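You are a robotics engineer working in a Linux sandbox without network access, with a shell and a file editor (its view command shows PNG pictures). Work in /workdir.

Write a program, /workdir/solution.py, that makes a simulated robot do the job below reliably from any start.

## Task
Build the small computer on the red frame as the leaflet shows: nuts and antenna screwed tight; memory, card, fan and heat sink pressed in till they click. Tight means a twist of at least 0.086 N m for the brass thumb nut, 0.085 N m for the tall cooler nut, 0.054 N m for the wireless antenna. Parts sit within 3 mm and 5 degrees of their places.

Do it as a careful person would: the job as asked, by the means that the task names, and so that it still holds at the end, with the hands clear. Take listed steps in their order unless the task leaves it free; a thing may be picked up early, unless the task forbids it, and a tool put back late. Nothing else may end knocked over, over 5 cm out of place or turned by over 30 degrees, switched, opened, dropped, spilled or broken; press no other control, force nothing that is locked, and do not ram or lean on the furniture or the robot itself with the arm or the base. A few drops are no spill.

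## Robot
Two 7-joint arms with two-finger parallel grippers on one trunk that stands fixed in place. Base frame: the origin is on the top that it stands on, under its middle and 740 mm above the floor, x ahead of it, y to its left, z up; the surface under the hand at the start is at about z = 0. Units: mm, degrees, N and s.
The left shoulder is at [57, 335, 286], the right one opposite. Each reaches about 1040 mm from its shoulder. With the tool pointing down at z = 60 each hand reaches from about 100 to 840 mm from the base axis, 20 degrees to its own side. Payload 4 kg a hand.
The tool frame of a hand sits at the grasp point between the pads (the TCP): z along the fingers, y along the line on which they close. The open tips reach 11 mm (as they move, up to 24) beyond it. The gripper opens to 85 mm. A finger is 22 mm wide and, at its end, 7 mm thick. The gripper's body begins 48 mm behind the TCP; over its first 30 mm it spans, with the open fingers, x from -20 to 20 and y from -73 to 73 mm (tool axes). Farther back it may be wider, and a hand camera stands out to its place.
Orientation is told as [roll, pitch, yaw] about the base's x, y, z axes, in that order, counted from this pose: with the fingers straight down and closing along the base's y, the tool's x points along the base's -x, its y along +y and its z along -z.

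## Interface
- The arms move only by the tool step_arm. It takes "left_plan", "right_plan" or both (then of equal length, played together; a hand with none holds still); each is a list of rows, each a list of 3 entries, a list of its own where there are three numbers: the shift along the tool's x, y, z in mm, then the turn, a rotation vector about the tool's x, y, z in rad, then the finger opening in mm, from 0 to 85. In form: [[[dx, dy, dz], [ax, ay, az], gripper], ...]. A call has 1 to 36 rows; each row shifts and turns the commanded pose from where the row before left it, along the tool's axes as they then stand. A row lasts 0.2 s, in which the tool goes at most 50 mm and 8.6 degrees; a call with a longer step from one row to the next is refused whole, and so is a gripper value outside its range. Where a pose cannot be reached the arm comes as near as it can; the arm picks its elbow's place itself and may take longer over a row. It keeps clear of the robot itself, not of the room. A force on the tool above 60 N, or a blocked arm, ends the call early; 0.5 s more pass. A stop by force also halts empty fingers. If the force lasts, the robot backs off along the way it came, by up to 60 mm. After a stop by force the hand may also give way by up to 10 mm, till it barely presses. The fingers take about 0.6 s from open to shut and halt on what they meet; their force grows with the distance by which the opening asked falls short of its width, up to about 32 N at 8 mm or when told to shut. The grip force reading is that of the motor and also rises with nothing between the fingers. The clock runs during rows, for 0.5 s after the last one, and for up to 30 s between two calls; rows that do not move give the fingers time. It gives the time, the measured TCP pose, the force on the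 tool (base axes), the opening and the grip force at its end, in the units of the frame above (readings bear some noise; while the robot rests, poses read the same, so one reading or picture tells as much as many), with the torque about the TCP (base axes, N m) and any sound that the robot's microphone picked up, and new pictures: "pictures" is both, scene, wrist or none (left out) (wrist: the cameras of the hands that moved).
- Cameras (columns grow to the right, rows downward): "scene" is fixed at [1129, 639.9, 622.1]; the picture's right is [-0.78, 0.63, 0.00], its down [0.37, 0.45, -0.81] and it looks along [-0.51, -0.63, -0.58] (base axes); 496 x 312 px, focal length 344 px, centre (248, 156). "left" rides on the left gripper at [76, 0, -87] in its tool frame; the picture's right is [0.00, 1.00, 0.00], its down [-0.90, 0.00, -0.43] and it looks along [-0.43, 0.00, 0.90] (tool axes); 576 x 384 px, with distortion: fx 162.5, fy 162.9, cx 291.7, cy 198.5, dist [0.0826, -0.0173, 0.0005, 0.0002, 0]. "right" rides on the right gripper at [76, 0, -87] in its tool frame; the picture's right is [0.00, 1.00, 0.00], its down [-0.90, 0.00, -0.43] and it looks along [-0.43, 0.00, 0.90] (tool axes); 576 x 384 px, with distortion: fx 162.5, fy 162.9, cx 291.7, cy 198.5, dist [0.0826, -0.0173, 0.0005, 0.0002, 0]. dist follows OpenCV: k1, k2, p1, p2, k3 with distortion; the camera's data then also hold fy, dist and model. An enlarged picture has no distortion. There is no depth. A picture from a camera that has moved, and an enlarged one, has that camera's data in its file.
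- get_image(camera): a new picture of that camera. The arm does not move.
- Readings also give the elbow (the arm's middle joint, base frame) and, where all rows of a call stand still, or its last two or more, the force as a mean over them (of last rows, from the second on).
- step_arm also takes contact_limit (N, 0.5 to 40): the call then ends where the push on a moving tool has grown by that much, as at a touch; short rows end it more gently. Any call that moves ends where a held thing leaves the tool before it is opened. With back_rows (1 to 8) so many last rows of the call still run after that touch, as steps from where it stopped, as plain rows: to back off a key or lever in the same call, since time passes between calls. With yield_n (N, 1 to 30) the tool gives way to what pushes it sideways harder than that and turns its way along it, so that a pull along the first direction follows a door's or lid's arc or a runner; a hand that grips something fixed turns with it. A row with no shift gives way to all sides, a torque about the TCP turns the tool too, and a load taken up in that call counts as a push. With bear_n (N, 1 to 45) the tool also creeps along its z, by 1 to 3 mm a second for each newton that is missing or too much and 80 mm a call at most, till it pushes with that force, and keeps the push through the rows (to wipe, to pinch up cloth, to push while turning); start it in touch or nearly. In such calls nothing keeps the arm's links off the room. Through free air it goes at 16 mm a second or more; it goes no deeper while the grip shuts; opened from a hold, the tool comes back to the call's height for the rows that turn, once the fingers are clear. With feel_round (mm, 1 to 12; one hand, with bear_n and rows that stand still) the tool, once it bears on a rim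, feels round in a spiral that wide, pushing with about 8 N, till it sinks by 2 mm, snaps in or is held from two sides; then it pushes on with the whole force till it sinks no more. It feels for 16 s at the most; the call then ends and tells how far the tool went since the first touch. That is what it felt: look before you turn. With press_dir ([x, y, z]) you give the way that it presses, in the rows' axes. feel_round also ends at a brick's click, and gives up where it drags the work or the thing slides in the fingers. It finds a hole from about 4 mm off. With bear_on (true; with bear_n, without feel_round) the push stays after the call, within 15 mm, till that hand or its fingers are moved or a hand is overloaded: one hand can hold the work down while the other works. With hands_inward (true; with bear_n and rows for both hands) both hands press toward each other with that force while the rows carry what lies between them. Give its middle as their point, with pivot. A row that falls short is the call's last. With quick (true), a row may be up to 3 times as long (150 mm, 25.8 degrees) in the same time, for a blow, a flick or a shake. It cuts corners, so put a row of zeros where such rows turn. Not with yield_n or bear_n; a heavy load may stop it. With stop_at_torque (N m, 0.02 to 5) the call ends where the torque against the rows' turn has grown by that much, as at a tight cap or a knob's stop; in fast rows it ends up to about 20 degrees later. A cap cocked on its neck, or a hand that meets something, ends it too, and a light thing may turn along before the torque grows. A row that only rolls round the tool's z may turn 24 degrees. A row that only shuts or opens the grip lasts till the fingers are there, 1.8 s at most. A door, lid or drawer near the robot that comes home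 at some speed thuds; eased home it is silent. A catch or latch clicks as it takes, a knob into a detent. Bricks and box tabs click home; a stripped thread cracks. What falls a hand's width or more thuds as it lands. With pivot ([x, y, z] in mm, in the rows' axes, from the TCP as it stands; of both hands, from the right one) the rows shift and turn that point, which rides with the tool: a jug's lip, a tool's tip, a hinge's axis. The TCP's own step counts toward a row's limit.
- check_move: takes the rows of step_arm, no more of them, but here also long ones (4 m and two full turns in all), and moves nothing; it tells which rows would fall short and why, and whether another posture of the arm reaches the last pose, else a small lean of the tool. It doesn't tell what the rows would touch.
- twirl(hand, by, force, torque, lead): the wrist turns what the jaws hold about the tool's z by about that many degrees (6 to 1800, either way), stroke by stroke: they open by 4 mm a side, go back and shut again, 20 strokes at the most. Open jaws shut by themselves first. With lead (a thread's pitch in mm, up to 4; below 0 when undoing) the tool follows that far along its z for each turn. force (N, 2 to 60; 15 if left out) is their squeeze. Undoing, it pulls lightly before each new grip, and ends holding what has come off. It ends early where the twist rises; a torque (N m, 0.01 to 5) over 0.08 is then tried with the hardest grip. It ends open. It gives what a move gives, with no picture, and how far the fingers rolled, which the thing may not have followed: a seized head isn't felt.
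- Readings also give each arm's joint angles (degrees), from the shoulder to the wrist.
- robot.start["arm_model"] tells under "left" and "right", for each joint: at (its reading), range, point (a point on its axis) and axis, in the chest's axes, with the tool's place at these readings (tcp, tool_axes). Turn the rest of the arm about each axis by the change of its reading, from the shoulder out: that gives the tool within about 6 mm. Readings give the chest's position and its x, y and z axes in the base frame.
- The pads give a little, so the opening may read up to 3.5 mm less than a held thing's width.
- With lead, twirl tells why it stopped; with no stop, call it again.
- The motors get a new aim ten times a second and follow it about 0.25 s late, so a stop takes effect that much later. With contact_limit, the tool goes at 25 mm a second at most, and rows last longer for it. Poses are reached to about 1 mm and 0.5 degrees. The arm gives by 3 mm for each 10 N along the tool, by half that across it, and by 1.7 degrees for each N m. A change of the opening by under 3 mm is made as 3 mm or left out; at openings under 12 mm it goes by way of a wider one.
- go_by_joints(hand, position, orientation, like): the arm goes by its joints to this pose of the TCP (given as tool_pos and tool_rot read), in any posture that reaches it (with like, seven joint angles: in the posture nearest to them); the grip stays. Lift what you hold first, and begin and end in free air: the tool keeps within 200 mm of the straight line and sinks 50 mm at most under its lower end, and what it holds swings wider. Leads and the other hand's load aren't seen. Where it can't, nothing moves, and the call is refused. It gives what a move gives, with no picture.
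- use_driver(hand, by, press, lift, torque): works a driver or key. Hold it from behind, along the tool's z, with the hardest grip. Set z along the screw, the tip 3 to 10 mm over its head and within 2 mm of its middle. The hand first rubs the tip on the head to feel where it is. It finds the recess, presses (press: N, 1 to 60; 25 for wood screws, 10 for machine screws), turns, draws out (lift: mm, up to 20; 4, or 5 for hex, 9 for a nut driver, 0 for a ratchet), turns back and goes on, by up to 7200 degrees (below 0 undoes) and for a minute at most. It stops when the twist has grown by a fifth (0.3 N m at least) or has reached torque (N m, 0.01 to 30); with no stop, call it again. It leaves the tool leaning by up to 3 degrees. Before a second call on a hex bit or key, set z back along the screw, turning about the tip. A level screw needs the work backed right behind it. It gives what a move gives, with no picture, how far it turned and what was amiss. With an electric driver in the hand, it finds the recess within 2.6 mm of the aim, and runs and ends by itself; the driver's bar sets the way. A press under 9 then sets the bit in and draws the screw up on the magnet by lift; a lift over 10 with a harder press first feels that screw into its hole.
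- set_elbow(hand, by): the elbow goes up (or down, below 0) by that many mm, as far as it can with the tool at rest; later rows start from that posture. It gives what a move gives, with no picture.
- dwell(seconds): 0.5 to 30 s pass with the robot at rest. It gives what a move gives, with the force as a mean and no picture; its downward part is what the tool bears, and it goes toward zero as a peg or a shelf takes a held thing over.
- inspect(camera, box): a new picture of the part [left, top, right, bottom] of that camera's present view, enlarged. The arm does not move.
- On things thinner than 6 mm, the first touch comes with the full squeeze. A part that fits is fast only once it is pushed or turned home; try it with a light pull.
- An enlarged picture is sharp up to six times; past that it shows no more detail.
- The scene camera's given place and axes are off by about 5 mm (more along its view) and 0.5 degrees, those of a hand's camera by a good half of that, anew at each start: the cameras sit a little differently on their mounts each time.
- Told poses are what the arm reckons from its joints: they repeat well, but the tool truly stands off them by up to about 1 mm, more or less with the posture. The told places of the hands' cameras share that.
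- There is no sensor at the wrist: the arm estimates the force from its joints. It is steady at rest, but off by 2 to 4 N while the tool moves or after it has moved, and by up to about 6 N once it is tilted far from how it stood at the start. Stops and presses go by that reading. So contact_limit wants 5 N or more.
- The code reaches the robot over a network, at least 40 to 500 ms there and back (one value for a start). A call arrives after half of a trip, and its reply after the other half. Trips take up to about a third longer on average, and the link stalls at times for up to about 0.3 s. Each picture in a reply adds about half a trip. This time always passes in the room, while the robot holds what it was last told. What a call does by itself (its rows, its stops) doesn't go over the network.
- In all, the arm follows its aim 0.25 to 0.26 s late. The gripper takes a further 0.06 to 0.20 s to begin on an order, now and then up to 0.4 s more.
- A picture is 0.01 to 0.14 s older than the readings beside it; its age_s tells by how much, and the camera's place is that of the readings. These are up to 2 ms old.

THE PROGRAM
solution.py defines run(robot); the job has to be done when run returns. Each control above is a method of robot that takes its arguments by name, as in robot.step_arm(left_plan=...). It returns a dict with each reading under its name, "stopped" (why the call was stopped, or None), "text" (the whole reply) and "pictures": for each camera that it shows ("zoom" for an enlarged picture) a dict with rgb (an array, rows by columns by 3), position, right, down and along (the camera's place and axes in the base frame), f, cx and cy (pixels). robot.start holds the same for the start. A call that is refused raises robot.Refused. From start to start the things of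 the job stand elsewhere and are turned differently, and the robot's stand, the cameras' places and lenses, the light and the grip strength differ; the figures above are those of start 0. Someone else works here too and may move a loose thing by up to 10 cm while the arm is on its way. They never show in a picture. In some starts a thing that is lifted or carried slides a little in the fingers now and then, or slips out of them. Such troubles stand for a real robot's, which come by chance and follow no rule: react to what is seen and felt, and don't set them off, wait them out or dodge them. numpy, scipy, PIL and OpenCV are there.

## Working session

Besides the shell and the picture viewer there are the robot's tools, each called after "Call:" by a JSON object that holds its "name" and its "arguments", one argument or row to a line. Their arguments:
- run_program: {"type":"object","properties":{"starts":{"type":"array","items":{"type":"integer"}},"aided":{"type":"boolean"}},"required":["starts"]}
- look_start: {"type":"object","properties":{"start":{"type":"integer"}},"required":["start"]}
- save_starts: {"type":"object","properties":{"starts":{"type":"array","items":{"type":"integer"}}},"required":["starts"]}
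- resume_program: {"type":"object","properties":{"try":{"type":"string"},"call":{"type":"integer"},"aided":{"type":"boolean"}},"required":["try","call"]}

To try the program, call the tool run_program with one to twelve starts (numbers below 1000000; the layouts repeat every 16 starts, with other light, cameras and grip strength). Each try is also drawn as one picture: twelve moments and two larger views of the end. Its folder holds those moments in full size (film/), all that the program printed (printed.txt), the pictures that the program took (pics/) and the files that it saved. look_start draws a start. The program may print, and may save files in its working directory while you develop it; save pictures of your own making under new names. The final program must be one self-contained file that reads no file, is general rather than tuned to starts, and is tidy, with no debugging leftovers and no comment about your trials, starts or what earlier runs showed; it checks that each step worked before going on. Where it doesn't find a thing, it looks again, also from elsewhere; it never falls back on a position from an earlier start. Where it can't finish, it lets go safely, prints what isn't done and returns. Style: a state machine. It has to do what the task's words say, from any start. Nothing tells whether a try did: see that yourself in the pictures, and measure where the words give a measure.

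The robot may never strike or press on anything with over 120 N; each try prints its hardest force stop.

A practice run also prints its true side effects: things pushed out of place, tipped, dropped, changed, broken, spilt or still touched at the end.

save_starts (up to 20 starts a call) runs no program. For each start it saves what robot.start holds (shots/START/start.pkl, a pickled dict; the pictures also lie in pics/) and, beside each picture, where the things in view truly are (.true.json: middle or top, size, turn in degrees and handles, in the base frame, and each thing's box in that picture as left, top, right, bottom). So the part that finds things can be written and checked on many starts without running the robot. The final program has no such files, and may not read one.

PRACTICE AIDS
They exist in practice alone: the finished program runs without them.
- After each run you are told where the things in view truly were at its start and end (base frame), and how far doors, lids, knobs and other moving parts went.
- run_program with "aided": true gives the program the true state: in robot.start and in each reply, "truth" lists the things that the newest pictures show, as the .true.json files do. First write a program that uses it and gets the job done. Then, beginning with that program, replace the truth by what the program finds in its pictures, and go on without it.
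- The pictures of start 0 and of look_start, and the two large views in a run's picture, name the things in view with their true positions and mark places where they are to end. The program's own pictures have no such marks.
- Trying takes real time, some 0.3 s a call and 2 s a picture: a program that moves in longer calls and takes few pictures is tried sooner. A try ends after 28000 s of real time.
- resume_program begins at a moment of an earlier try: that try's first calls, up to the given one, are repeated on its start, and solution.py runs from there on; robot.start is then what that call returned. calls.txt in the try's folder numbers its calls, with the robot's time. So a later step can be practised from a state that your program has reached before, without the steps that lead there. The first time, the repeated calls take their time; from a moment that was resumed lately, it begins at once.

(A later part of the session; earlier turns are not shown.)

```bash
cd /workdir && cat build.sh && wc -l src/*.py && cat y1.py && cat subsets.txt && cat dev_head.py
```

```text
#!/bin/sh
cd /workdir
if [ -n "$1" ]; then cat src/*.py dev_head.py $1 > solution.py; else cat src/*.py > solution.py; fi
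python3 -m py_compile solution.py
   299 src/a_geom.py
   292 src/b_shapes.py
   186 src/c_view.py
   267 src/d_tint.py
   160 src/d_trace.py
   261 src/e_arm.py
   173 src/f_kinds.py
   304 src/g_plan.py
    96 src/h_find.py
   313 src/i_scout.py
   311 src/j_build.py
  2662 total

START=int(os.getcwd().split('start')[-1]) if 'start' in os.getcwd() else 0
SUBSETS=eval(open('/workdir/subsets.txt').read())
def run(robot):
    w=Watched(robot,1500,SUBSETS['minutes']); B=Builder(w); sc=B.scout; D=open('D.pkl','wb'); pics=[0]; t00=time.time()
    if START in SUBSETS: B.steps=[STEPS[k] for k in SUBSETS[START]]
    B.MOST_SETBACKS=SUBSETS.get('setbacks',7)
    look=Arm.look
    def numbered(a,box): v=look(a,box); v.n=pics[0]; pics[0]+=1; return v
    Arm.look=numbered
    def snap():
        b=B.bench; tag=lambda t:(t.kind.name if t.kind else 'leaflet' if t.shape is LEAFLET else 'holder '+next(k.name for k in KINDS if k.holder is t.shape),t.pose,b.fixtures.index(t.holder) if t.holder else None)
        return dict(frame=b.frame.pose,mat=b.mat and b.mat.pose,fixtures=[tag(t) for t in b.fixtures],loose=[tag(t) for t in b.loose],mounted=[tag(t) for t in b.mounted])
    bare=lambda vs:[{k:x for k,x in frozen(v).items() if k!='rgb'} for v in vs]
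    def record(**k): pickle.dump(dict(k,truth=w.truth,call=w.n),D); D.flush()
    def wrap(name,f): real=getattr(sc,name); setattr(sc,name,lambda *a,**k:f(real,*a,**k))
    def match(real,t,vs,**k):
        s0,p=snap(),t.pose; r=real(t,vs,**k); record(f='match',bench=s0,kind=t.kind.name,pose=p,views=bare(vs),out=t.pose,ok=r,k=k)
        w.say('  MATCH',t.kind.name,r,'pic',vs[0].n,'%.2f'%sc.likeness(t,vs)(t.pose[None],.7)[0],t.middle,true_error(w,t)); return r
    def confirm(real,t,v,*a):
        s0,p=snap(),t.pose; r=real(t,v,*a); record(f='confirm',bench=s0,kind=t.kind.name,pose=p,views=bare([v]),out=t.pose,ok=r)
        w.say('  CONFIRM',r,'pic',v.n,'%.2f'%sc.likeness(t,[v])(t.pose[None],.7)[0],'moved',gap(p,t.pose),true_error(w,t)); return r
    def follow(real,l,v):
        p,s=l.pose,l.shown; r=real(l,v); record(f='follow',kind=l.part.kind.name,pose=p,shown=s,width=l.grip.widths[0],views=bare([v]),out=l.pose)
        w.say('  FOLLOW pic',v.n,'slid %.1f %.1f'%r,'shown-pose',gap(l.pose@shift(l.part.shape.middle),l.shown@shift(l.part.shape.middle)),true_error(w,l.part)); return r
    def align(real,vs,pt,host=None):
        s0,p=snap(),B.bench.frame.pose; r=real(vs,pt,host); record(f='align',bench=s0,point=pt,views=bare(vs),out=B.bench.frame.pose,ok=r)
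        w.say('  ALIGN',r,'pic',vs[0].n,'sup %.2f'%last[0],'by',carry(B.bench.frame.pose@inverse(p),pt)-pt,'frame',gap(np.eye(4),B.bench.frame.pose)[[0,1,2,5]],*[true_error(w,t) for t in B.bench.mounted[:1]]); return r
    def candidates(real,kind,*a,**k):
        r=real(kind,*a,**k); keep,w.truth=w.truth,list(w.seen.values()); w.say('  CAND',kind.name,[('%.2f'%c,carry(p,kind.shape.middle).round().tolist(),true_error(w,Thing(kind.shape,p,kind))[:18]) for p,c in r]); w.truth=keep; return r
    for n,f in dict(match=match,confirm=confirm,follow=follow,align=align,candidates=candidates).items(): wrap(n,f)
    last=[0]; adj=adjust
    def noted(*a): r=adj(*a); last[0]=r[1]; return r
    globals()['adjust']=noted
    def spy(name):
        real=getattr(Builder,name)
        def f(*a):
            w.say('==',name,B.steps and B.step.kind.name,'t%.0f real %.0f'%(w.t,time.time()-t00),*a[1:2]*(name=='set_back'))
            if name=='let_go' and B.steps: w.say('  HEIGHT %.1f'%(B.part.pose[2,3]-B.bench.seat(B.step)[2,3]),'rest',B.step.rest,B.arm.heard)
            try: r=real(B,*a)
            except (Trouble,w.Refused): raise
            except Exception as e: w.say(traceback.format_exc()); print(traceback.format_exc()[-300:]); raise Trouble('BUG')
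            if name=='set_back' and r is None and START in SUBSETS and len(B.steps)>1 and B.step.kind not in(MOTHERBOARD,COOLER):
                B.unload(); B.steps.pop(0); B.setbacks=0; B.part=None; return B.choose
            return r
        f.__name__=name; setattr(B,name,f)
    for n in 'prepare survey choose locate pick carry put_down pass_on seat let_go verify press screw mount set_back recover'.split(): spy(n)
    try: B.run()
    except Watchdog: print('WATCHDOG at',B.steps and B.step.kind.name,len(B.steps),'left')
    except Exception: print(traceback.format_exc()[-400:])
    import resource; print('t %.0f real %.0f cpu %.0f rss %d pics %d'%(w.t,time.time()-t00,time.process_time(),resource.getrusage(0).ru_maxrss/1e3,pics[0]))
{'minutes':21,'setbacks':2,
 32:[0,1,2,3], 35:[0,3,4,5,8], 34:[0,9,10,12,11], 44:[13,14,15,0,12], 45:[0,1,2], 41:[0,4,5,6,7,8], 37:[0,12,11,13,15,9]}


# ======== development harness ========
import os, pickle, sys, time, traceback
np.set_printoptions(precision=1, suppress=True, linewidth=200)
TRUE_NAMES={MOTHERBOARD:'mother',SUPPLY:'power',CARD:'card',DRIVE:'drive',MEMORY:'memory',COOLER:'cooler block',FAN:'fan',PROCESSOR:'processor',HEAT_SINK:'sink',THUMB_NUT:'thumb',TALL_NUT:'tall',ANTENNA:'antenna'}
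class Watchdog(BaseException): pass
class Watched:
    """Counts calls and real time; logs; keeps the newest truth."""
    def __init__(s,robot,calls,minutes):
        s.r,s.left,s.end=robot,calls,time.time()+60*minutes; s.start,s.Refused=robot.start,robot.Refused; s.truth=[]; s.n=0; s.t=0
        s.log=open('log.txt','w'); s.seen={}
    def say(s,*a): print(*a,file=s.log,flush=True)
    def __getattr__(s,name):
        def call(**k):
            s.n+=1
            if s.n>s.left or time.time()>s.end: raise Watchdog()
            try: r=getattr(s.r,name)(**k)
            except s.Refused as e: s.say('#%d'%s.n,name,'REFUSED',e); raise
            s.t=r.get('time',s.t); t=r.get('truth')
            if t is not None and r.get('pictures'):
                s.truth=t if isinstance(t,list) else t['things']
                for x in s.truth: s.seen[(x['name'],tuple(x['centre']))]=x
            h=k.get('hand') or k.get('camera') or ('left' if 'left_plan' in k else 'right')
            if name!='inspect' and h!='scene':
                extra=' | '.join(l for l in r['text'].split('\n') if not re.match(r'(left|right)_|chest|time|(left|right) joints|truth',l)).split('; the commanded')[0][:230]
                s.say('#%d t%.0f'%(s.n,s.t),name[:5],h[0],len(k.get(h+'_plan',())),{a:b for a,b in k.items() if a in('contact_limit','bear_n','feel_round','torque','by')} or '',r[h+'_tool_pos'],r[h+'_tool_rot'],'F',r[h+'_force'],'w',r[h+'_grip_width'],'J7',r[h+'_joint angles'][6],extra)
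            else: s.say('#%d t%.0f'%(s.n,s.t),name,h,k.get('box'))
            return r
        return call
def frozen(v): return {k:x for k,x in v.__dict__.items() if k not in('smooth','hsv','edges')}
def true_error(w,thing,pose=None):
    pose=thing.pose if pose is None else pose; m=carry(pose,thing.shape.middle)
    ts=[t for t in w.truth if TRUE_NAMES.get(thing.kind,'~') in t['name']]
    if not ts: return 'no truth'
    t=min(ts,key=lambda t:np.linalg.norm(m-t['centre'])); n=thing.kind.turns
    yaw=wrapped((heading(pose[:3,0])-t['yaw']+90)*n)/n if n else 0
    return 'err %s foot %+.1f yaw %+.1f tilt %.0f/%.0f'%((m-t['centre'])[:2],thing.shape.heights(pose)[0]-t['foot_top_z'][0],yaw,angle_between(pose[:3,2],Z),t['tilt'])
def dump_bench(b):
    tag=lambda t:(t.kind.name if t.kind else None,t.shape.bounds,t.pose)
    return dict(frame=b.frame.pose,mat=b.mat.pose,fixtures=[tag(t) for t in b.fixtures],loose=[tag(t) for t in b.loose],mounted=[tag(t) for t in b.mounted])
```

```bash
cd /workdir && cat src/a_geom.py src/b_shapes.py
```

```text
"""Builds the small computer on the red frame, in the order of the leaflet."""
import itertools
import re
from dataclasses import dataclass, field
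from functools import cached_property, lru_cache, partial

import cv2
import numpy as np
from scipy.spatial.transform import Rotation

cv2.setNumThreads(1)

# --------------------------------------------------------------------------
# Geometry. Poses are 4 x 4 matrices; lengths are in mm, angles in degrees.
# --------------------------------------------------------------------------

X, Y, Z = np.eye(3)
DOWNWARD = np.diag([-1.0, 1.0, -1.0, 1.0])


def shift(x, y=None, z=None):
    pose = np.eye(4)
    pose[:3, 3] = x if y is None else (x, y, z)
    return pose


def turn(axis, degrees=1.0):
    pose = np.eye(4)
    pose[:3, :3] = cv2.Rodrigues(np.radians(degrees) * np.asarray(axis, float))[0]
    return pose


def inverse(pose):
    return np.linalg.inv(pose)


def carry(pose, points):
    """The points as one pose, or each of many, places them."""
    origin = pose[..., :3, 3]
    return np.asarray(points, float) @ pose[..., :3, :3].swapaxes(-1, -2) + (origin[..., None, :] if np.ndim(points) > 1 else origin)


def dot(a, b):
    return (a * b).sum(-1)


def unit(vectors):
    vectors = np.asarray(vectors, float)
    return vectors / np.maximum(np.linalg.norm(vectors, axis=-1, keepdims=True), 1e-9)


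def nudged(pose, step):
    """The pose shifted by step[:3] and turned about its own origin by step[3:], in base axes."""
    out = turn(step[3:6]) @ pose
    out[:3, 3] = pose[:3, 3] + step[:3]
    return out


def gap(start, end):
    """The step that takes one pose to another, as nudged() reads it."""
    spin = Rotation.from_matrix(end[:3, :3] @ start[:3, :3].T).as_rotvec(degrees=True)
    return np.concatenate([end[:3, 3] - start[:3, 3], spin])


def apart(a, b):
    """Distance and angle between two poses."""
    step = gap(a, b)
    return np.linalg.norm(step[:3]), np.linalg.norm(step[3:])


def angle_between(a, b):
    return np.degrees(np.arccos(np.clip(dot(unit(a), unit(b)), -1, 1)))


def angle_about(axis, a, b):
    """The turn about the axis that takes a to b, both being square to it."""
    return np.degrees(np.arctan2(dot(np.cross(a, b), axis), dot(a, b)))


def heading(vector):
    return np.degrees(np.arctan2(vector[1], vector[0]))


def wrapped(degrees):
    return (degrees + 180) % 360 - 180


def axes_pose(origin, y_axis, z_axis):
    """The pose with this z axis and, as nearly as possible, this y axis."""
    z_axis = unit(z_axis)
    x_axis = unit(np.cross(y_axis, z_axis))
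    pose = shift(origin)
    pose[:3, :3] = np.column_stack([x_axis, np.cross(z_axis, x_axis), z_axis])
    return pose


def raised(pose, height):
    return shift(0, 0, height) @ pose


def at_height(pose, z):
    return raised(pose, z - pose[2, 3])


def box_corners(box):
    return np.array(list(itertools.product(*np.transpose(box))))


def skin(boxes, pitch):
    """Points on the faces of the boxes, no farther apart than the pitch."""
    points = []
    for low, high in boxes:
        grid = np.array(list(itertools.product(*(np.linspace(a, b, 1 + int(np.ceil((b - a) / pitch))) for a, b in zip(low, high)))))
        points.append(grid[((grid == low) | (grid == high)).any(1)])
    return np.vstack(points)


def within(poses, points, boxes, margin=0.0):
    """For each pose, whether it puts one of the points into one of the boxes."""
    hit = np.zeros(len(poses), bool)
    for first in range(0, len(poses), 200):
        placed = carry(poses[first:first + 200], points)
        for low, high in boxes:
            hit[first:first + 200] |= ((placed > low - margin) & (placed < high + margin)).all(-1).any(-1)
    return hit


def entries(boxes, starts, ends, margin):
    """For each line from a start to an end, the share of the way at which it first meets one of the boxes; infinite if never."""
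    ways = np.where(np.abs(ends - starts) < 1e-9, 1e-9, ends - starts)[:, None]
    starts = np.atleast_2d(starts)[:, None]
    a, b = (boxes[:, 0] + margin - starts) / ways, (boxes[:, 1] - margin - starts) / ways
    enter, leave = np.minimum(a, b).max(2), np.maximum(a, b).min(2)
    return np.where((enter < leave) & (leave > 0), enter, np.inf).min(1)


def piercing(pose, boxes, points, eye, margin=0.2):
    """Which lines of sight from the points to the eye pass through one of the boxes (given in pose's frame)."""
    if not len(boxes):
        return np.zeros(len(points), bool)
    back, hit = inverse(pose), np.ones(len(points), bool)
    points, eye = carry(back, points), carry(back, eye)
    for group in (np.array([[boxes[:, 0].min(0), boxes[:, 1].max(0)]]), boxes):
        hit[hit] = entries(group, points[hit], eye, margin) < 1
    return hit


class Shape:
    """A rigid thing as the cameras see it: edges to fit, solids that hide, and coloured surface spots."""

    def __init__(self, spacing=2.0):
        self.spacing = spacing
        self.points, self.tangents = np.zeros((0, 3)), np.zeros((0, 3))
        self.solids = np.zeros((0, 2, 3))
        self.rods = []
        self.spots, self.tints = np.zeros((0, 3)), []

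    def _edge(self, points, tangents):
        self.points = np.vstack([self.points, points])
        self.tangents = np.vstack([self.tangents, np.broadcast_to(tangents, points.shape)])

    def line(self, a, b):
        a, b = np.array(a, float), np.array(b, float)
        count = max(2, round(np.linalg.norm(b - a) / self.spacing))
        share = np.linspace(0, 1, count + 2)[1:-1, None]
        self._edge(a + share * (b - a), unit(b - a))

    def outline(self, corners):
        for a, b in zip(corners, corners[1:] + corners[:1]):
            self.line(a, b)

    def square(self, xs, ys, z):
        self.outline([(xs[0], ys[0], z), (xs[1], ys[0], z), (xs[1], ys[1], z), (xs[0], ys[1], z)])

    def panel(self, axis, level, across, zs):
        """An upright rectangle, at this level along the x or the y axis."""
        self.outline([(*np.roll((level, across[a]), axis), zs[b]) for a, b in ((0, 0), (1, 0), (1, 1), (0, 1))])

    def ring(self, centre, radius, across=(X, Y)):
        count = max(14, round(2 * np.pi * radius / self.spacing))
        angles = np.linspace(0, 2 * np.pi, count, endpoint=False)[:, None]
        cos, sin = np.cos(angles), np.sin(angles)
        self._edge(centre + radius * (cos * across[0] + sin * across[1]), cos * across[1] - sin * across[0])

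    def paint(self, tint, xs, ys, zs, pitch=None):
        """Spots of one colour on a grid over a flat patch."""
        pitch = pitch or 2.5 * self.spacing
        grid = [np.linspace(lo, hi, 2 * max(1, round((hi - lo) / pitch)) + 1)[1::2] for lo, hi in (xs, ys, zs)]
        self.dab(tint, list(itertools.product(*grid)))

    def dab(self, tint, spots):
        self.spots = np.vstack([self.spots, spots])
        self.tints += [tint] * len(spots)

    def solid(self, xs, ys, zs):
        self.solids = np.vstack([self.solids, np.transpose([xs, ys, zs])[None]])

    def box(self, xs, ys, zs, tint=None, foot=True):
        self.solid(xs, ys, zs)
        self.square(xs, ys, zs[1])
        if foot:
            self.square(xs, ys, zs[0])
        if zs[1] - zs[0] > 5:
            for x, y in itertools.product(xs, ys):
                self.line((x, y, zs[0]), (x, y, zs[1]))
        for axis, end in itertools.product(range(3), range(2)) if tint else ():
            spans = [xs, ys, zs]
            spans[axis] = (spans[axis][end],) * 2
            self.paint(tint, *spans)

    def well(self, xs, ys, zs, inner_xs, inner_ys, tint=None):
        """Four walls round an opening."""
        for wall in (((xs[0], inner_xs[0]), ys), ((inner_xs[1], xs[1]), ys),
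                     (xs, (ys[0], inner_ys[0])), (xs, (inner_ys[1], ys[1]))):
            self.solid(*wall, zs)
            if tint:
                self.paint(tint, *wall, (zs[1], zs[1]))
        self.square(xs, ys, zs[1])
        self.square(xs, ys, zs[0])
        self.square(inner_xs, inner_ys, zs[1])

    def rod(self, x, y, zs, radius, tint=None, rims=(0, 1)):
        """A round bar along z."""
        self.rods.append((x, y, *zs, radius))
        for angle in np.radians([15, 35, 55, 75]):
            a, b = radius * np.cos(angle), radius * np.sin(angle)
            self.solid((x - a, x + a), (y - b, y + b), zs)
        for end in rims:
            self.ring(np.array([x, y, zs[end]]), radius)
        if tint:
            heights = np.linspace(*zs, 2 * max(1, round((zs[1] - zs[0]) / 5)) + 1)[1::2]
            for z in heights:
                self.dab(tint, np.add(circle(radius, z, 9), (x, y, 0)))

    def edges(self, eye):
        """Edge points and their directions, with the outlines that the rods show to this eye."""
        points, tangents = [self.points], [self.tangents]
        for x, y, low, high, radius in self.rods:
            offset = eye[:2] - (x, y)
            distance = np.linalg.norm(offset)
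            if distance > 2 * radius:
                heights = np.linspace(low, high, max(3, round((high - low) / self.spacing)) + 2)[1:-1]
                for side in (-1, 1):
                    angle = np.arctan2(offset[1], offset[0]) + side * np.arccos(radius / distance)
                    points.append([(x + radius * np.cos(angle), y + radius * np.sin(angle), z) for z in heights])
                    tangents.append(np.tile(Z, (len(heights), 1)))
        return np.vstack(points), np.vstack(tangents)

    @cached_property
    def bounds(self):
        return np.array([self.solids[:, 0].min(0), self.solids[:, 1].max(0)])

    @cached_property
    def middle(self):
        return self.bounds.mean(0)

    @cached_property
    def palette(self):
        return tuple(sorted(set(self.tints)))

    @cached_property
    def radius(self):
        return np.linalg.norm(self.bounds[1] - self.bounds[0]) / 2

    @cached_property
    def step(self):
        """Shifts and turns that move its farthest points by about a millimetre."""
        return np.repeat([1.0, np.degrees(1 / self.radius)], 3)

    @cached_property
    def landmarks(self):
        """Points that tell its poses apart; those of a round thing lie on its axis."""
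        return self.bounds * Z if self.rods and self.rods[0][:2] == (0, 0) else box_corners(self.bounds)

    @cached_property
    def corners(self):
        return np.vstack([box_corners(box) for box in self.solids])

    def heights(self, pose):
        """The levels of its lowest and its highest point."""
        levels = carry(pose, self.corners)[:, 2]
        return levels.min(), levels.max()

    def rested(self, pose, level):
        return raised(pose, level - self.heights(pose)[0])

    def levelled(self, pose):
        """The pose, tipped about the shape's middle by as little as makes one of its axes upright."""
        axis = pose[:3, np.abs(pose[2, :3]).argmax()]
        axis = axis * np.sign(axis[2])
        return nudged(pose @ shift(self.middle), np.r_[0, 0, 0, angle_between(axis, Z) * unit(np.cross(axis, Z))]) @ shift(-self.middle)


def span(middle, size):
    return middle - size / 2, middle + size / 2


def circle(radius, z, count):
    return [(radius * np.cos(angle), radius * np.sin(angle), z) for angle in np.arange(count) * 2 * np.pi / count]


# --------------------------------------------------------------------------
# The things. Each shape has its origin at the middle of its foot, and the axes that it has in the finished computer.
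# --------------------------------------------------------------------------

MAT_TOP = 6.0
PLATE_TOP = 14.0
BOARD_SEAT = 24.0
POSTS = ((-75, -75), (75, 75), (75, -75), (-77, 27))


def frame_shape():
    """The red frame; its origin is on the table, under the middle of the motherboard's place."""
    shape = Shape(3.0)
    shape.solid((-99, 99), (-94, 194), (MAT_TOP, PLATE_TOP))
    shape.square((-99.1, 99.1), (-94, 193.8), PLATE_TOP)
    shape.paint('red', (-99, 99), (-94, 194), (PLATE_TOP, PLATE_TOP), 12)
    for xs, ys in (((-108, -104), (-94, 194)), ((104, 108), (-94, 194)), ((-99, 99), (-103, -99)), ((-99, 99), (199, 203))):
        shape.paint('mat', xs, ys, (MAT_TOP, MAT_TOP), 8)
    shape.well(span(-40.1, 106.6), span(147.7, 61), (PLATE_TOP, 21.7), span(-40.1, 101), span(147.7, 55.2), 'black')
    for x in (41.9, 81.8):
        shape.well(span(x, 13.9), span(147.6, 76.6), (PLATE_TOP, 35.5), span(x, 8.4), span(147.6, 71.4), 'black')
    shape.spacing = 1.0
    for index, (x, y) in enumerate(POSTS):
        shape.rod(x, y, (PLATE_TOP, BOARD_SEAT - 0.3), 3.25, rims=(1,))
        shape.rod(x, y, (BOARD_SEAT, 34.0 if index < 2 else 27.5), 2.0 if index < 2 else 1.8, rims=(1,))
    return shape


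def board_shape():
    shape, top = Shape(2.0), 1.6
    shape.solid((-85, 85), (-85, 85), (0, top))
    shape.square((-85.1, 85.1), (-85.1, 85.1), top)
    for xs, ys in (((-84, -52), (-60, 38)), ((2, 84), (-24, 38)), ((-70, 52), (52, 64)), ((52, 84), (-68, -56))):
        shape.paint('green', xs, ys, (top, top), 8)
    for y in (45.9, 69.9):
        shape.well(span(-12.9, 139.1), span(y, 9.0), (top, 8.3), span(-12.9, 130.5), span(y, 2.2), 'pale')
    shape.well(span(62, 9), span(-10, 93), (top, 9.0), span(62, 4.2), span(-10, 87.8), 'black')
    for side in (-1, 1):
        shape.solid(span(36.2 + 13 * side, 2.6), span(-40, 28.6), (top, 5.0))
        shape.solid(span(36.2, 28.6), span(-40 + 13 * side, 2.6), (top, 5.0))
    shape.square(span(36.2, 12.3), span(-40, 12.3), 2.6)
    shape.box(span(-2.5, 74), span(-74, 21.2), (top, 31.4))
    shape.solid(span(-25, 46.8), span(-5, 46.8), (top, 4.7))
    shape.square(span(-25, 46.8), span(-5, 46.8), top)
    shape.square(span(-25, 38.3), span(-5, 38.3), 4.8)
    for side in (-1, 1):
        shape.solid(span(-25, 46.8), span(-5 + 22 * side, 2.8), (top, 7.3))
        shape.line((-48.4, -5 + 23.4 * side, 7.3), (-1.6, -5 + 23.4 * side, 7.3))
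    shape.spacing = 1.2
    for x, y in POSTS:
        shape.ring(np.array([x, y, top]), 5.2)
        shape.ring(np.array([x, y, top]), 2.5)
    for x in (-65, 15):
        shape.rod(x, -5, (top, 9.2), 3.1, rims=(1,))
        shape.rod(x, -5, (9.2, 23.4), 2.0, rims=(1,))
        shape.solid(span(x, 2), span(-5, 2), (23, 26))
    for index in range(7):
        shape.rod(-55.7 + 9.93 * index, -50, (top, 8.7), 2.45, rims=(1,))
    shape.rod(-30.3, -74.6, (31.4, 36.5), 2.95)
    return shape


def thumb_nut_shape():
    shape = Shape(1.0)
    shape.rod(0, 0, (0, 4), 4.5, rims=(0,))
    shape.rod(0, 0, (4, 16), 7.4, 'olive')
    for z, radius in ((0, 3.4), (16, 4.0), (16, 6.0)):
        shape.dab('brass', circle(radius, z, 8))
    for z in (0, 16):
        shape.ring(z * Z, 2.25)
        shape.dab('black', circle(0.7, z, 4))
    shape.dab('olive', circle(4.5, 2, 9))
    return shape


def tall_nut_shape():
    shape = Shape(1.0)
    shape.rod(0, 0, (0, 20.3), 5.5, rims=(0,))
    shape.rod(0, 0, (20.3, 35.6), 7.0, rims=(0,))
    shape.ring(36.5 * Z, 6.5)
    shape.solid((-4.5, 4.5), (-4.5, 4.5), (30, 36.5))
    for radius in (1.5, 3.2, 4.8):
        shape.dab('steel', circle(radius, 36.5, 8))
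    return shape


def antenna_shape():
    shape = Shape(1.2)
    shape.rod(0, 0, (0, 9.3), 6.05)
    shape.rod(0, 0, (9.3, 31.3), 6.05, 'black', rims=(1,))
    shape.rod(0, 0, (31.3, 54.5), 4.6, 'black', rims=(1,))
    shape.solid((-2, 2), (-2, 2), (54, 58))
    shape.dab('black', circle(1.5, 58, 6))
    return shape


def processor_shape():
    shape = Shape(1.2)
    for half, cut, low, high, edges in ((20.05, 6.3, 0, 1.4, (0.7,)), (17.6, 5.6, 1.4, 6, (6,))):
        shape.solid((-half, half), (cut - half, half), (low, high))
        shape.solid((-half, half - cut), (-half, half), (low, high))
        for z in edges:
            reach = half + 0.01
            shape.outline([(-reach, -reach, z), (reach - cut, -reach, z), (reach, cut - reach, z), (reach, reach, z), (-reach, reach, z)])
    shape.paint('steel', (-16, 16), (-4, 16), (6, 6), 7)
    shape.paint('steel', (-16, 2), (-16, -4), (6, 6), 7)
    shape.dab('brass', [(12.3 + along + inward, -12.3 + along - inward, 6) for along in (-2, -1, 0, 1, 2) for inward in (0, -0.8)])
    for along in (-12, -6, 0, 6, 12):
        shape.dab('green', [(along, 19, 1.4), (along, -19, 1.4), (19, along, 1.4), (-19, along, 1.4)])
    return shape


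def heat_sink_shape():
    shape = Shape(1.2)
    shape.solid((-11, 11), (-11, 11), (0, 17))
    shape.square((-11, 11), (-11, 11), 0)
    for y in np.linspace(-10.45, 10.45, 7):
        shape.square((-11, 11), span(y, 1.1), 17)
        for x, face in itertools.product((-11, 11), span(y, 1.1)):
            shape.line((x, face, 0 if abs(face) > 10.5 else 8), (x, face, 17))
    for side in (-1, 1):
        shape.paint('blue', (-11, 11), (11 * side,) * 2, (0, 17))
        shape.paint('blue', (11 * side,) * 2, (-11, 11), (0, 17))
    for z in (0, 17):
        shape.paint('blue', (-11, 11), (-11, 11), (z, z))
    return shape


def cooler_shape():
    shape, sides = Shape(1.5), span(0, 53.9)
    shape.box(sides, sides, (4, 22))
    shape.well(sides, sides, (22, 26), span(0, 49.9), span(0, 49.9))
    shape.paint('copper', (-23, 23), (-23, 23), (22, 22), 6)
    for y in np.linspace(-23.4, 23.4, 16):
        for side in (-0.6, 0.6):
            shape.line((-8, y + side, 22), (8, y + side, 22))
    for side in (-1, 1):
        shape.box(sorted((20 * side, 46.75 * side)), (-8.8, 8.8), (0, 2.7), foot=False)
        shape.ring(np.array([40 * side, 0, 2.7]), 2.8)
        shape.dab('pale', [(x * side, y, 2.7) for x in (32, 38, 44) for y in (-6, 6)])
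        shape.paint('black', (-25, 25), (26.9 * side,) * 2, (23, 25), 5)
    shape.solid((-20, 20), (-20, 20), (0, 4))
    return shape


def fan_shape():
    shape = Shape(1.5)
    shape.box((-25, 25), (-25, 25), (0, 15))
    shape.ring(15 * Z, 23.4)
    for radius in (5, 12, 17):
        shape.dab('black', circle(radius, 15, 12))
    for x, y in itertools.product((-1, 1), repeat=2):
        shape.dab('pale', [(a * x, b * y, 15) for a, b in ((22, 22), (19, 19), (22.5, 15), (15, 22.5), (22, 19), (19, 22))])
    return shape


def memory_shape():
    shape = Shape(2.0)
    shape.box((-66.5, 66.5), (-3.1, 3.1), (13, 37.2), foot=False)
    shape.solid((-66.5, 66.5), (-3.1, 3.1), (6, 14))
    shape.solid((-64, 64), (-0.7, 0.7), (0, 6))
    shape.box((54.4, 66.6), (-3.4, 3.4), (29.4, 37.6))
    shape.paint('purple', (-65, 52), (0, 0), (37.2, 37.2), 3)
    shape.paint('orange', (56, 65), (-1, 1), (37.6, 37.6), 1.2)
    for side in (-1, 1):
        shape.panel(1, 3.1 * side, (-40.4, 20.8), (11.7, 24.1))
        for xs in ((-65, -43), (24, 52)):
            shape.paint('purple', xs, (3.1 * side,) * 2, (14, 34), 9)
        shape.paint('orange', (57, 64), (3.4 * side,) * 2, (31, 36), 1.5)
    return shape


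def card_shape():
    shape = Shape(2.0)
    shape.box((-8, -4), (-67.8, 67.8), (7.3, 64), 'black')
    shape.box((-4, 8), (-66.5, 66.5), (8, 60.7))
    shape.paint('pale', (0, 6), (-64, 64), (60.7, 60.7), 3)
    for y in (-32, 32):
        shape.ring(np.array([8, y, 33]), 23.3, (Y, Z))
        shape.paint('black', (8, 8), span(y, 26), span(33, 26), 7)
    for y in (-61, 0, 61):
        shape.paint('pale', (8, 8), span(y, 6), (12, 56), 5)
    shape.solid((-5.8, -4.2), (-41.5, 41.5), (0, 7.3))
    shape.outline([(-5.81, -41.5, 7), (-5.81, -41.5, 0), (-5.81, 41.5, 0), (-5.81, 41.5, 7)])
    for x in (-5.8, -4.2):
        shape.paint('brass', (x, x), (-26, 40), (1, 3), 1.5)
    return shape


def drive_shape():
    shape = Shape(2.5)
    shape.box((-3.2, 3.2), (-34.7, 34.7), (22, 99.8), foot=False)
    shape.solid((-3.2, 3.2), (-34.7, 34.7), (0, 23))
    shape.paint('teal', (-1.5, 1.5), (-33, 33), (99.8, 99.8), 2)
    for side in (-1, 1):
        shape.panel(0, 3.2 * side, (-29.5, 29.5), (29.9, 80.2))
        shape.paint('teal', (0, 0), (34.7 * side,) * 2, (20, 98), 4)
        shape.paint('teal', (3.2 * side,) * 2, (-33, 33), (14, 27), 6)
        shape.paint('grey', (3.2 * side,) * 2, (-26, 26), (40, 56), 8)
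    return shape


def supply_shape():
    shape = Shape(2.0)
    shape.box((-49.6, 49.6), (-26.6, 26.6), (0, 39.6))
    for side in (-1, 1):
        shape.panel(1, 26.6 * side, (-35, 35), (14.2, 26.7))
        shape.paint('pale', (-48, 48), span(23.5 * side, 2), (39.6, 39.6), 4)
        shape.paint('pale', span(46 * side, 2), (-22, 22), (39.6, 39.6), 4)
    shape.paint('grey', (-38, 38), (-17, 17), (39.6, 39.6), 8)
    return shape


def holder_shape(length, width, height, floor=0.0):
    shape = Shape(2.0)
    shape.box(span(0, length), span(0, width), (floor, floor + height), 'pale')
    return shape


def mat_shape():
    shape, xs, ys = Shape(8.0), span(0, 320), span(0, 840)
    shape.solid(xs, ys, (0, MAT_TOP))
    shape.square(xs, ys, MAT_TOP)
    return shape


def leaflet_shapes():
    """The leaflet's lower margin, by which it is found, and the whole leaning sheet."""
    margin, sheet, slope = Shape(5.0), Shape(), np.array([-0.5, 0, 0.866])
    margin.solid((-12, 0), (-210, 210), (-1, 0))
    margin.line((0, -210, 0), (0, 210, 0))
    margin.paint('pale', (-5, -5), (-208, 208), (0, 0), 8)
    for y in (-210, 210):
        for _ in range(4):
            margin.line((0, y, 0), (0, y, 0) + 40 * slope)
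    for along in np.arange(9, 298, 9):
        sheet.solid((-150, (along - 9) * slope[0]), (-210, 210), ((along - 9) * slope[2], along * slope[2]))
    return margin, sheet


def pads_shape(opening):
    """The outlines of the finger pads, in the tool's frame."""
    shape, tip = Shape(1.0), tip_reach(opening)
    for side in (-1, 1):
        inner, grey, outer = (side * (opening / 2 + depth) for depth in (0.2, 1.7, 6.8))
        shape.line((11, grey, tip - 36), (11, grey, tip - 7))
        shape.line((11, outer, tip - 36), (11, outer, tip - 7))
        shape.line((11, grey, tip - 37.5), (11, outer, tip - 37.5))
        shape.line((9.7, grey, tip - 1.65), (9.7, outer, tip - 1.65))
        shape.line((6, inner, tip), (-6, inner, tip))
        shape.line((-11, inner, tip - 7), (-11, inner, tip - 26))
    return shape


def tip_reach(opening):
    """How far the finger tips stand beyond the TCP."""
    return np.sqrt(57.15 ** 2 - (opening / 2 - 4.9) ** 2) - 31.6


def finger_solids(opening, squeezed=None):
    """Boxes round the fingers and round their links, in the tool's frame, over the way from opening to squeezed."""
    squeezed = opening if squeezed is None else squeezed
    tip, inner, half = tip_reach(squeezed), squeezed / 2, opening / 2
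    fingers = (((-11, 11), (inner, half + 7), (tip - 38, tip)),
               ((-8, 8), (half + 6, half + 11), (tip - 14, tip - 5)),
               ((-8, 8), (half + 6, half + 14), (tip - 38, tip - 14)))
    links = (((-14, 14), (half + 3, half + 24), (tip - 55, tip - 33)),
             ((-20, 20), (max(half - 20, 3), max(half + 28, 55)), (-70, tip - 48)))
    return [np.array([[(xs[0], low, zs[0]), (xs[1], high, zs[1])] for xs, ys, zs in group for low, high in (ys, (-ys[1], -ys[0]))])
            for group in (fingers, links)]


PALM = np.array([[(-21, -58, -100), (21, 58, -48)], [(-33, -26, -100), (33, 26, -62)],
                 [(-57, -16, -116), (-33, 16, -86)], [(60, -13, -120), (100, 13, -82)]], float)
CUFF = np.array([[(-43, -25, -350), (43, 25, -84)], [(-25, -43, -350), (25, 43, -84)], [(38, -47, -168), (80, 47, -118)]], float)


def hand_solids(opening):
    return np.vstack([*finger_solids(opening), PALM, CUFF])


@lru_cache(None)
def hand_skin(opening, squeezed):
    """Points on the hand, in groups, each with how far a thing between its points may be from the nearest."""
    fingers, links = finger_solids(opening, squeezed)
    return (skin(fingers, 4.5), 1.2), (skin(np.vstack([links, PALM]), 13), 6.0), (skin(CUFF, 32), 14.0)


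FRAME, BOARD, MAT = frame_shape(), board_shape(), mat_shape()
LEAFLET_MARGIN, LEAFLET = leaflet_shapes()
```

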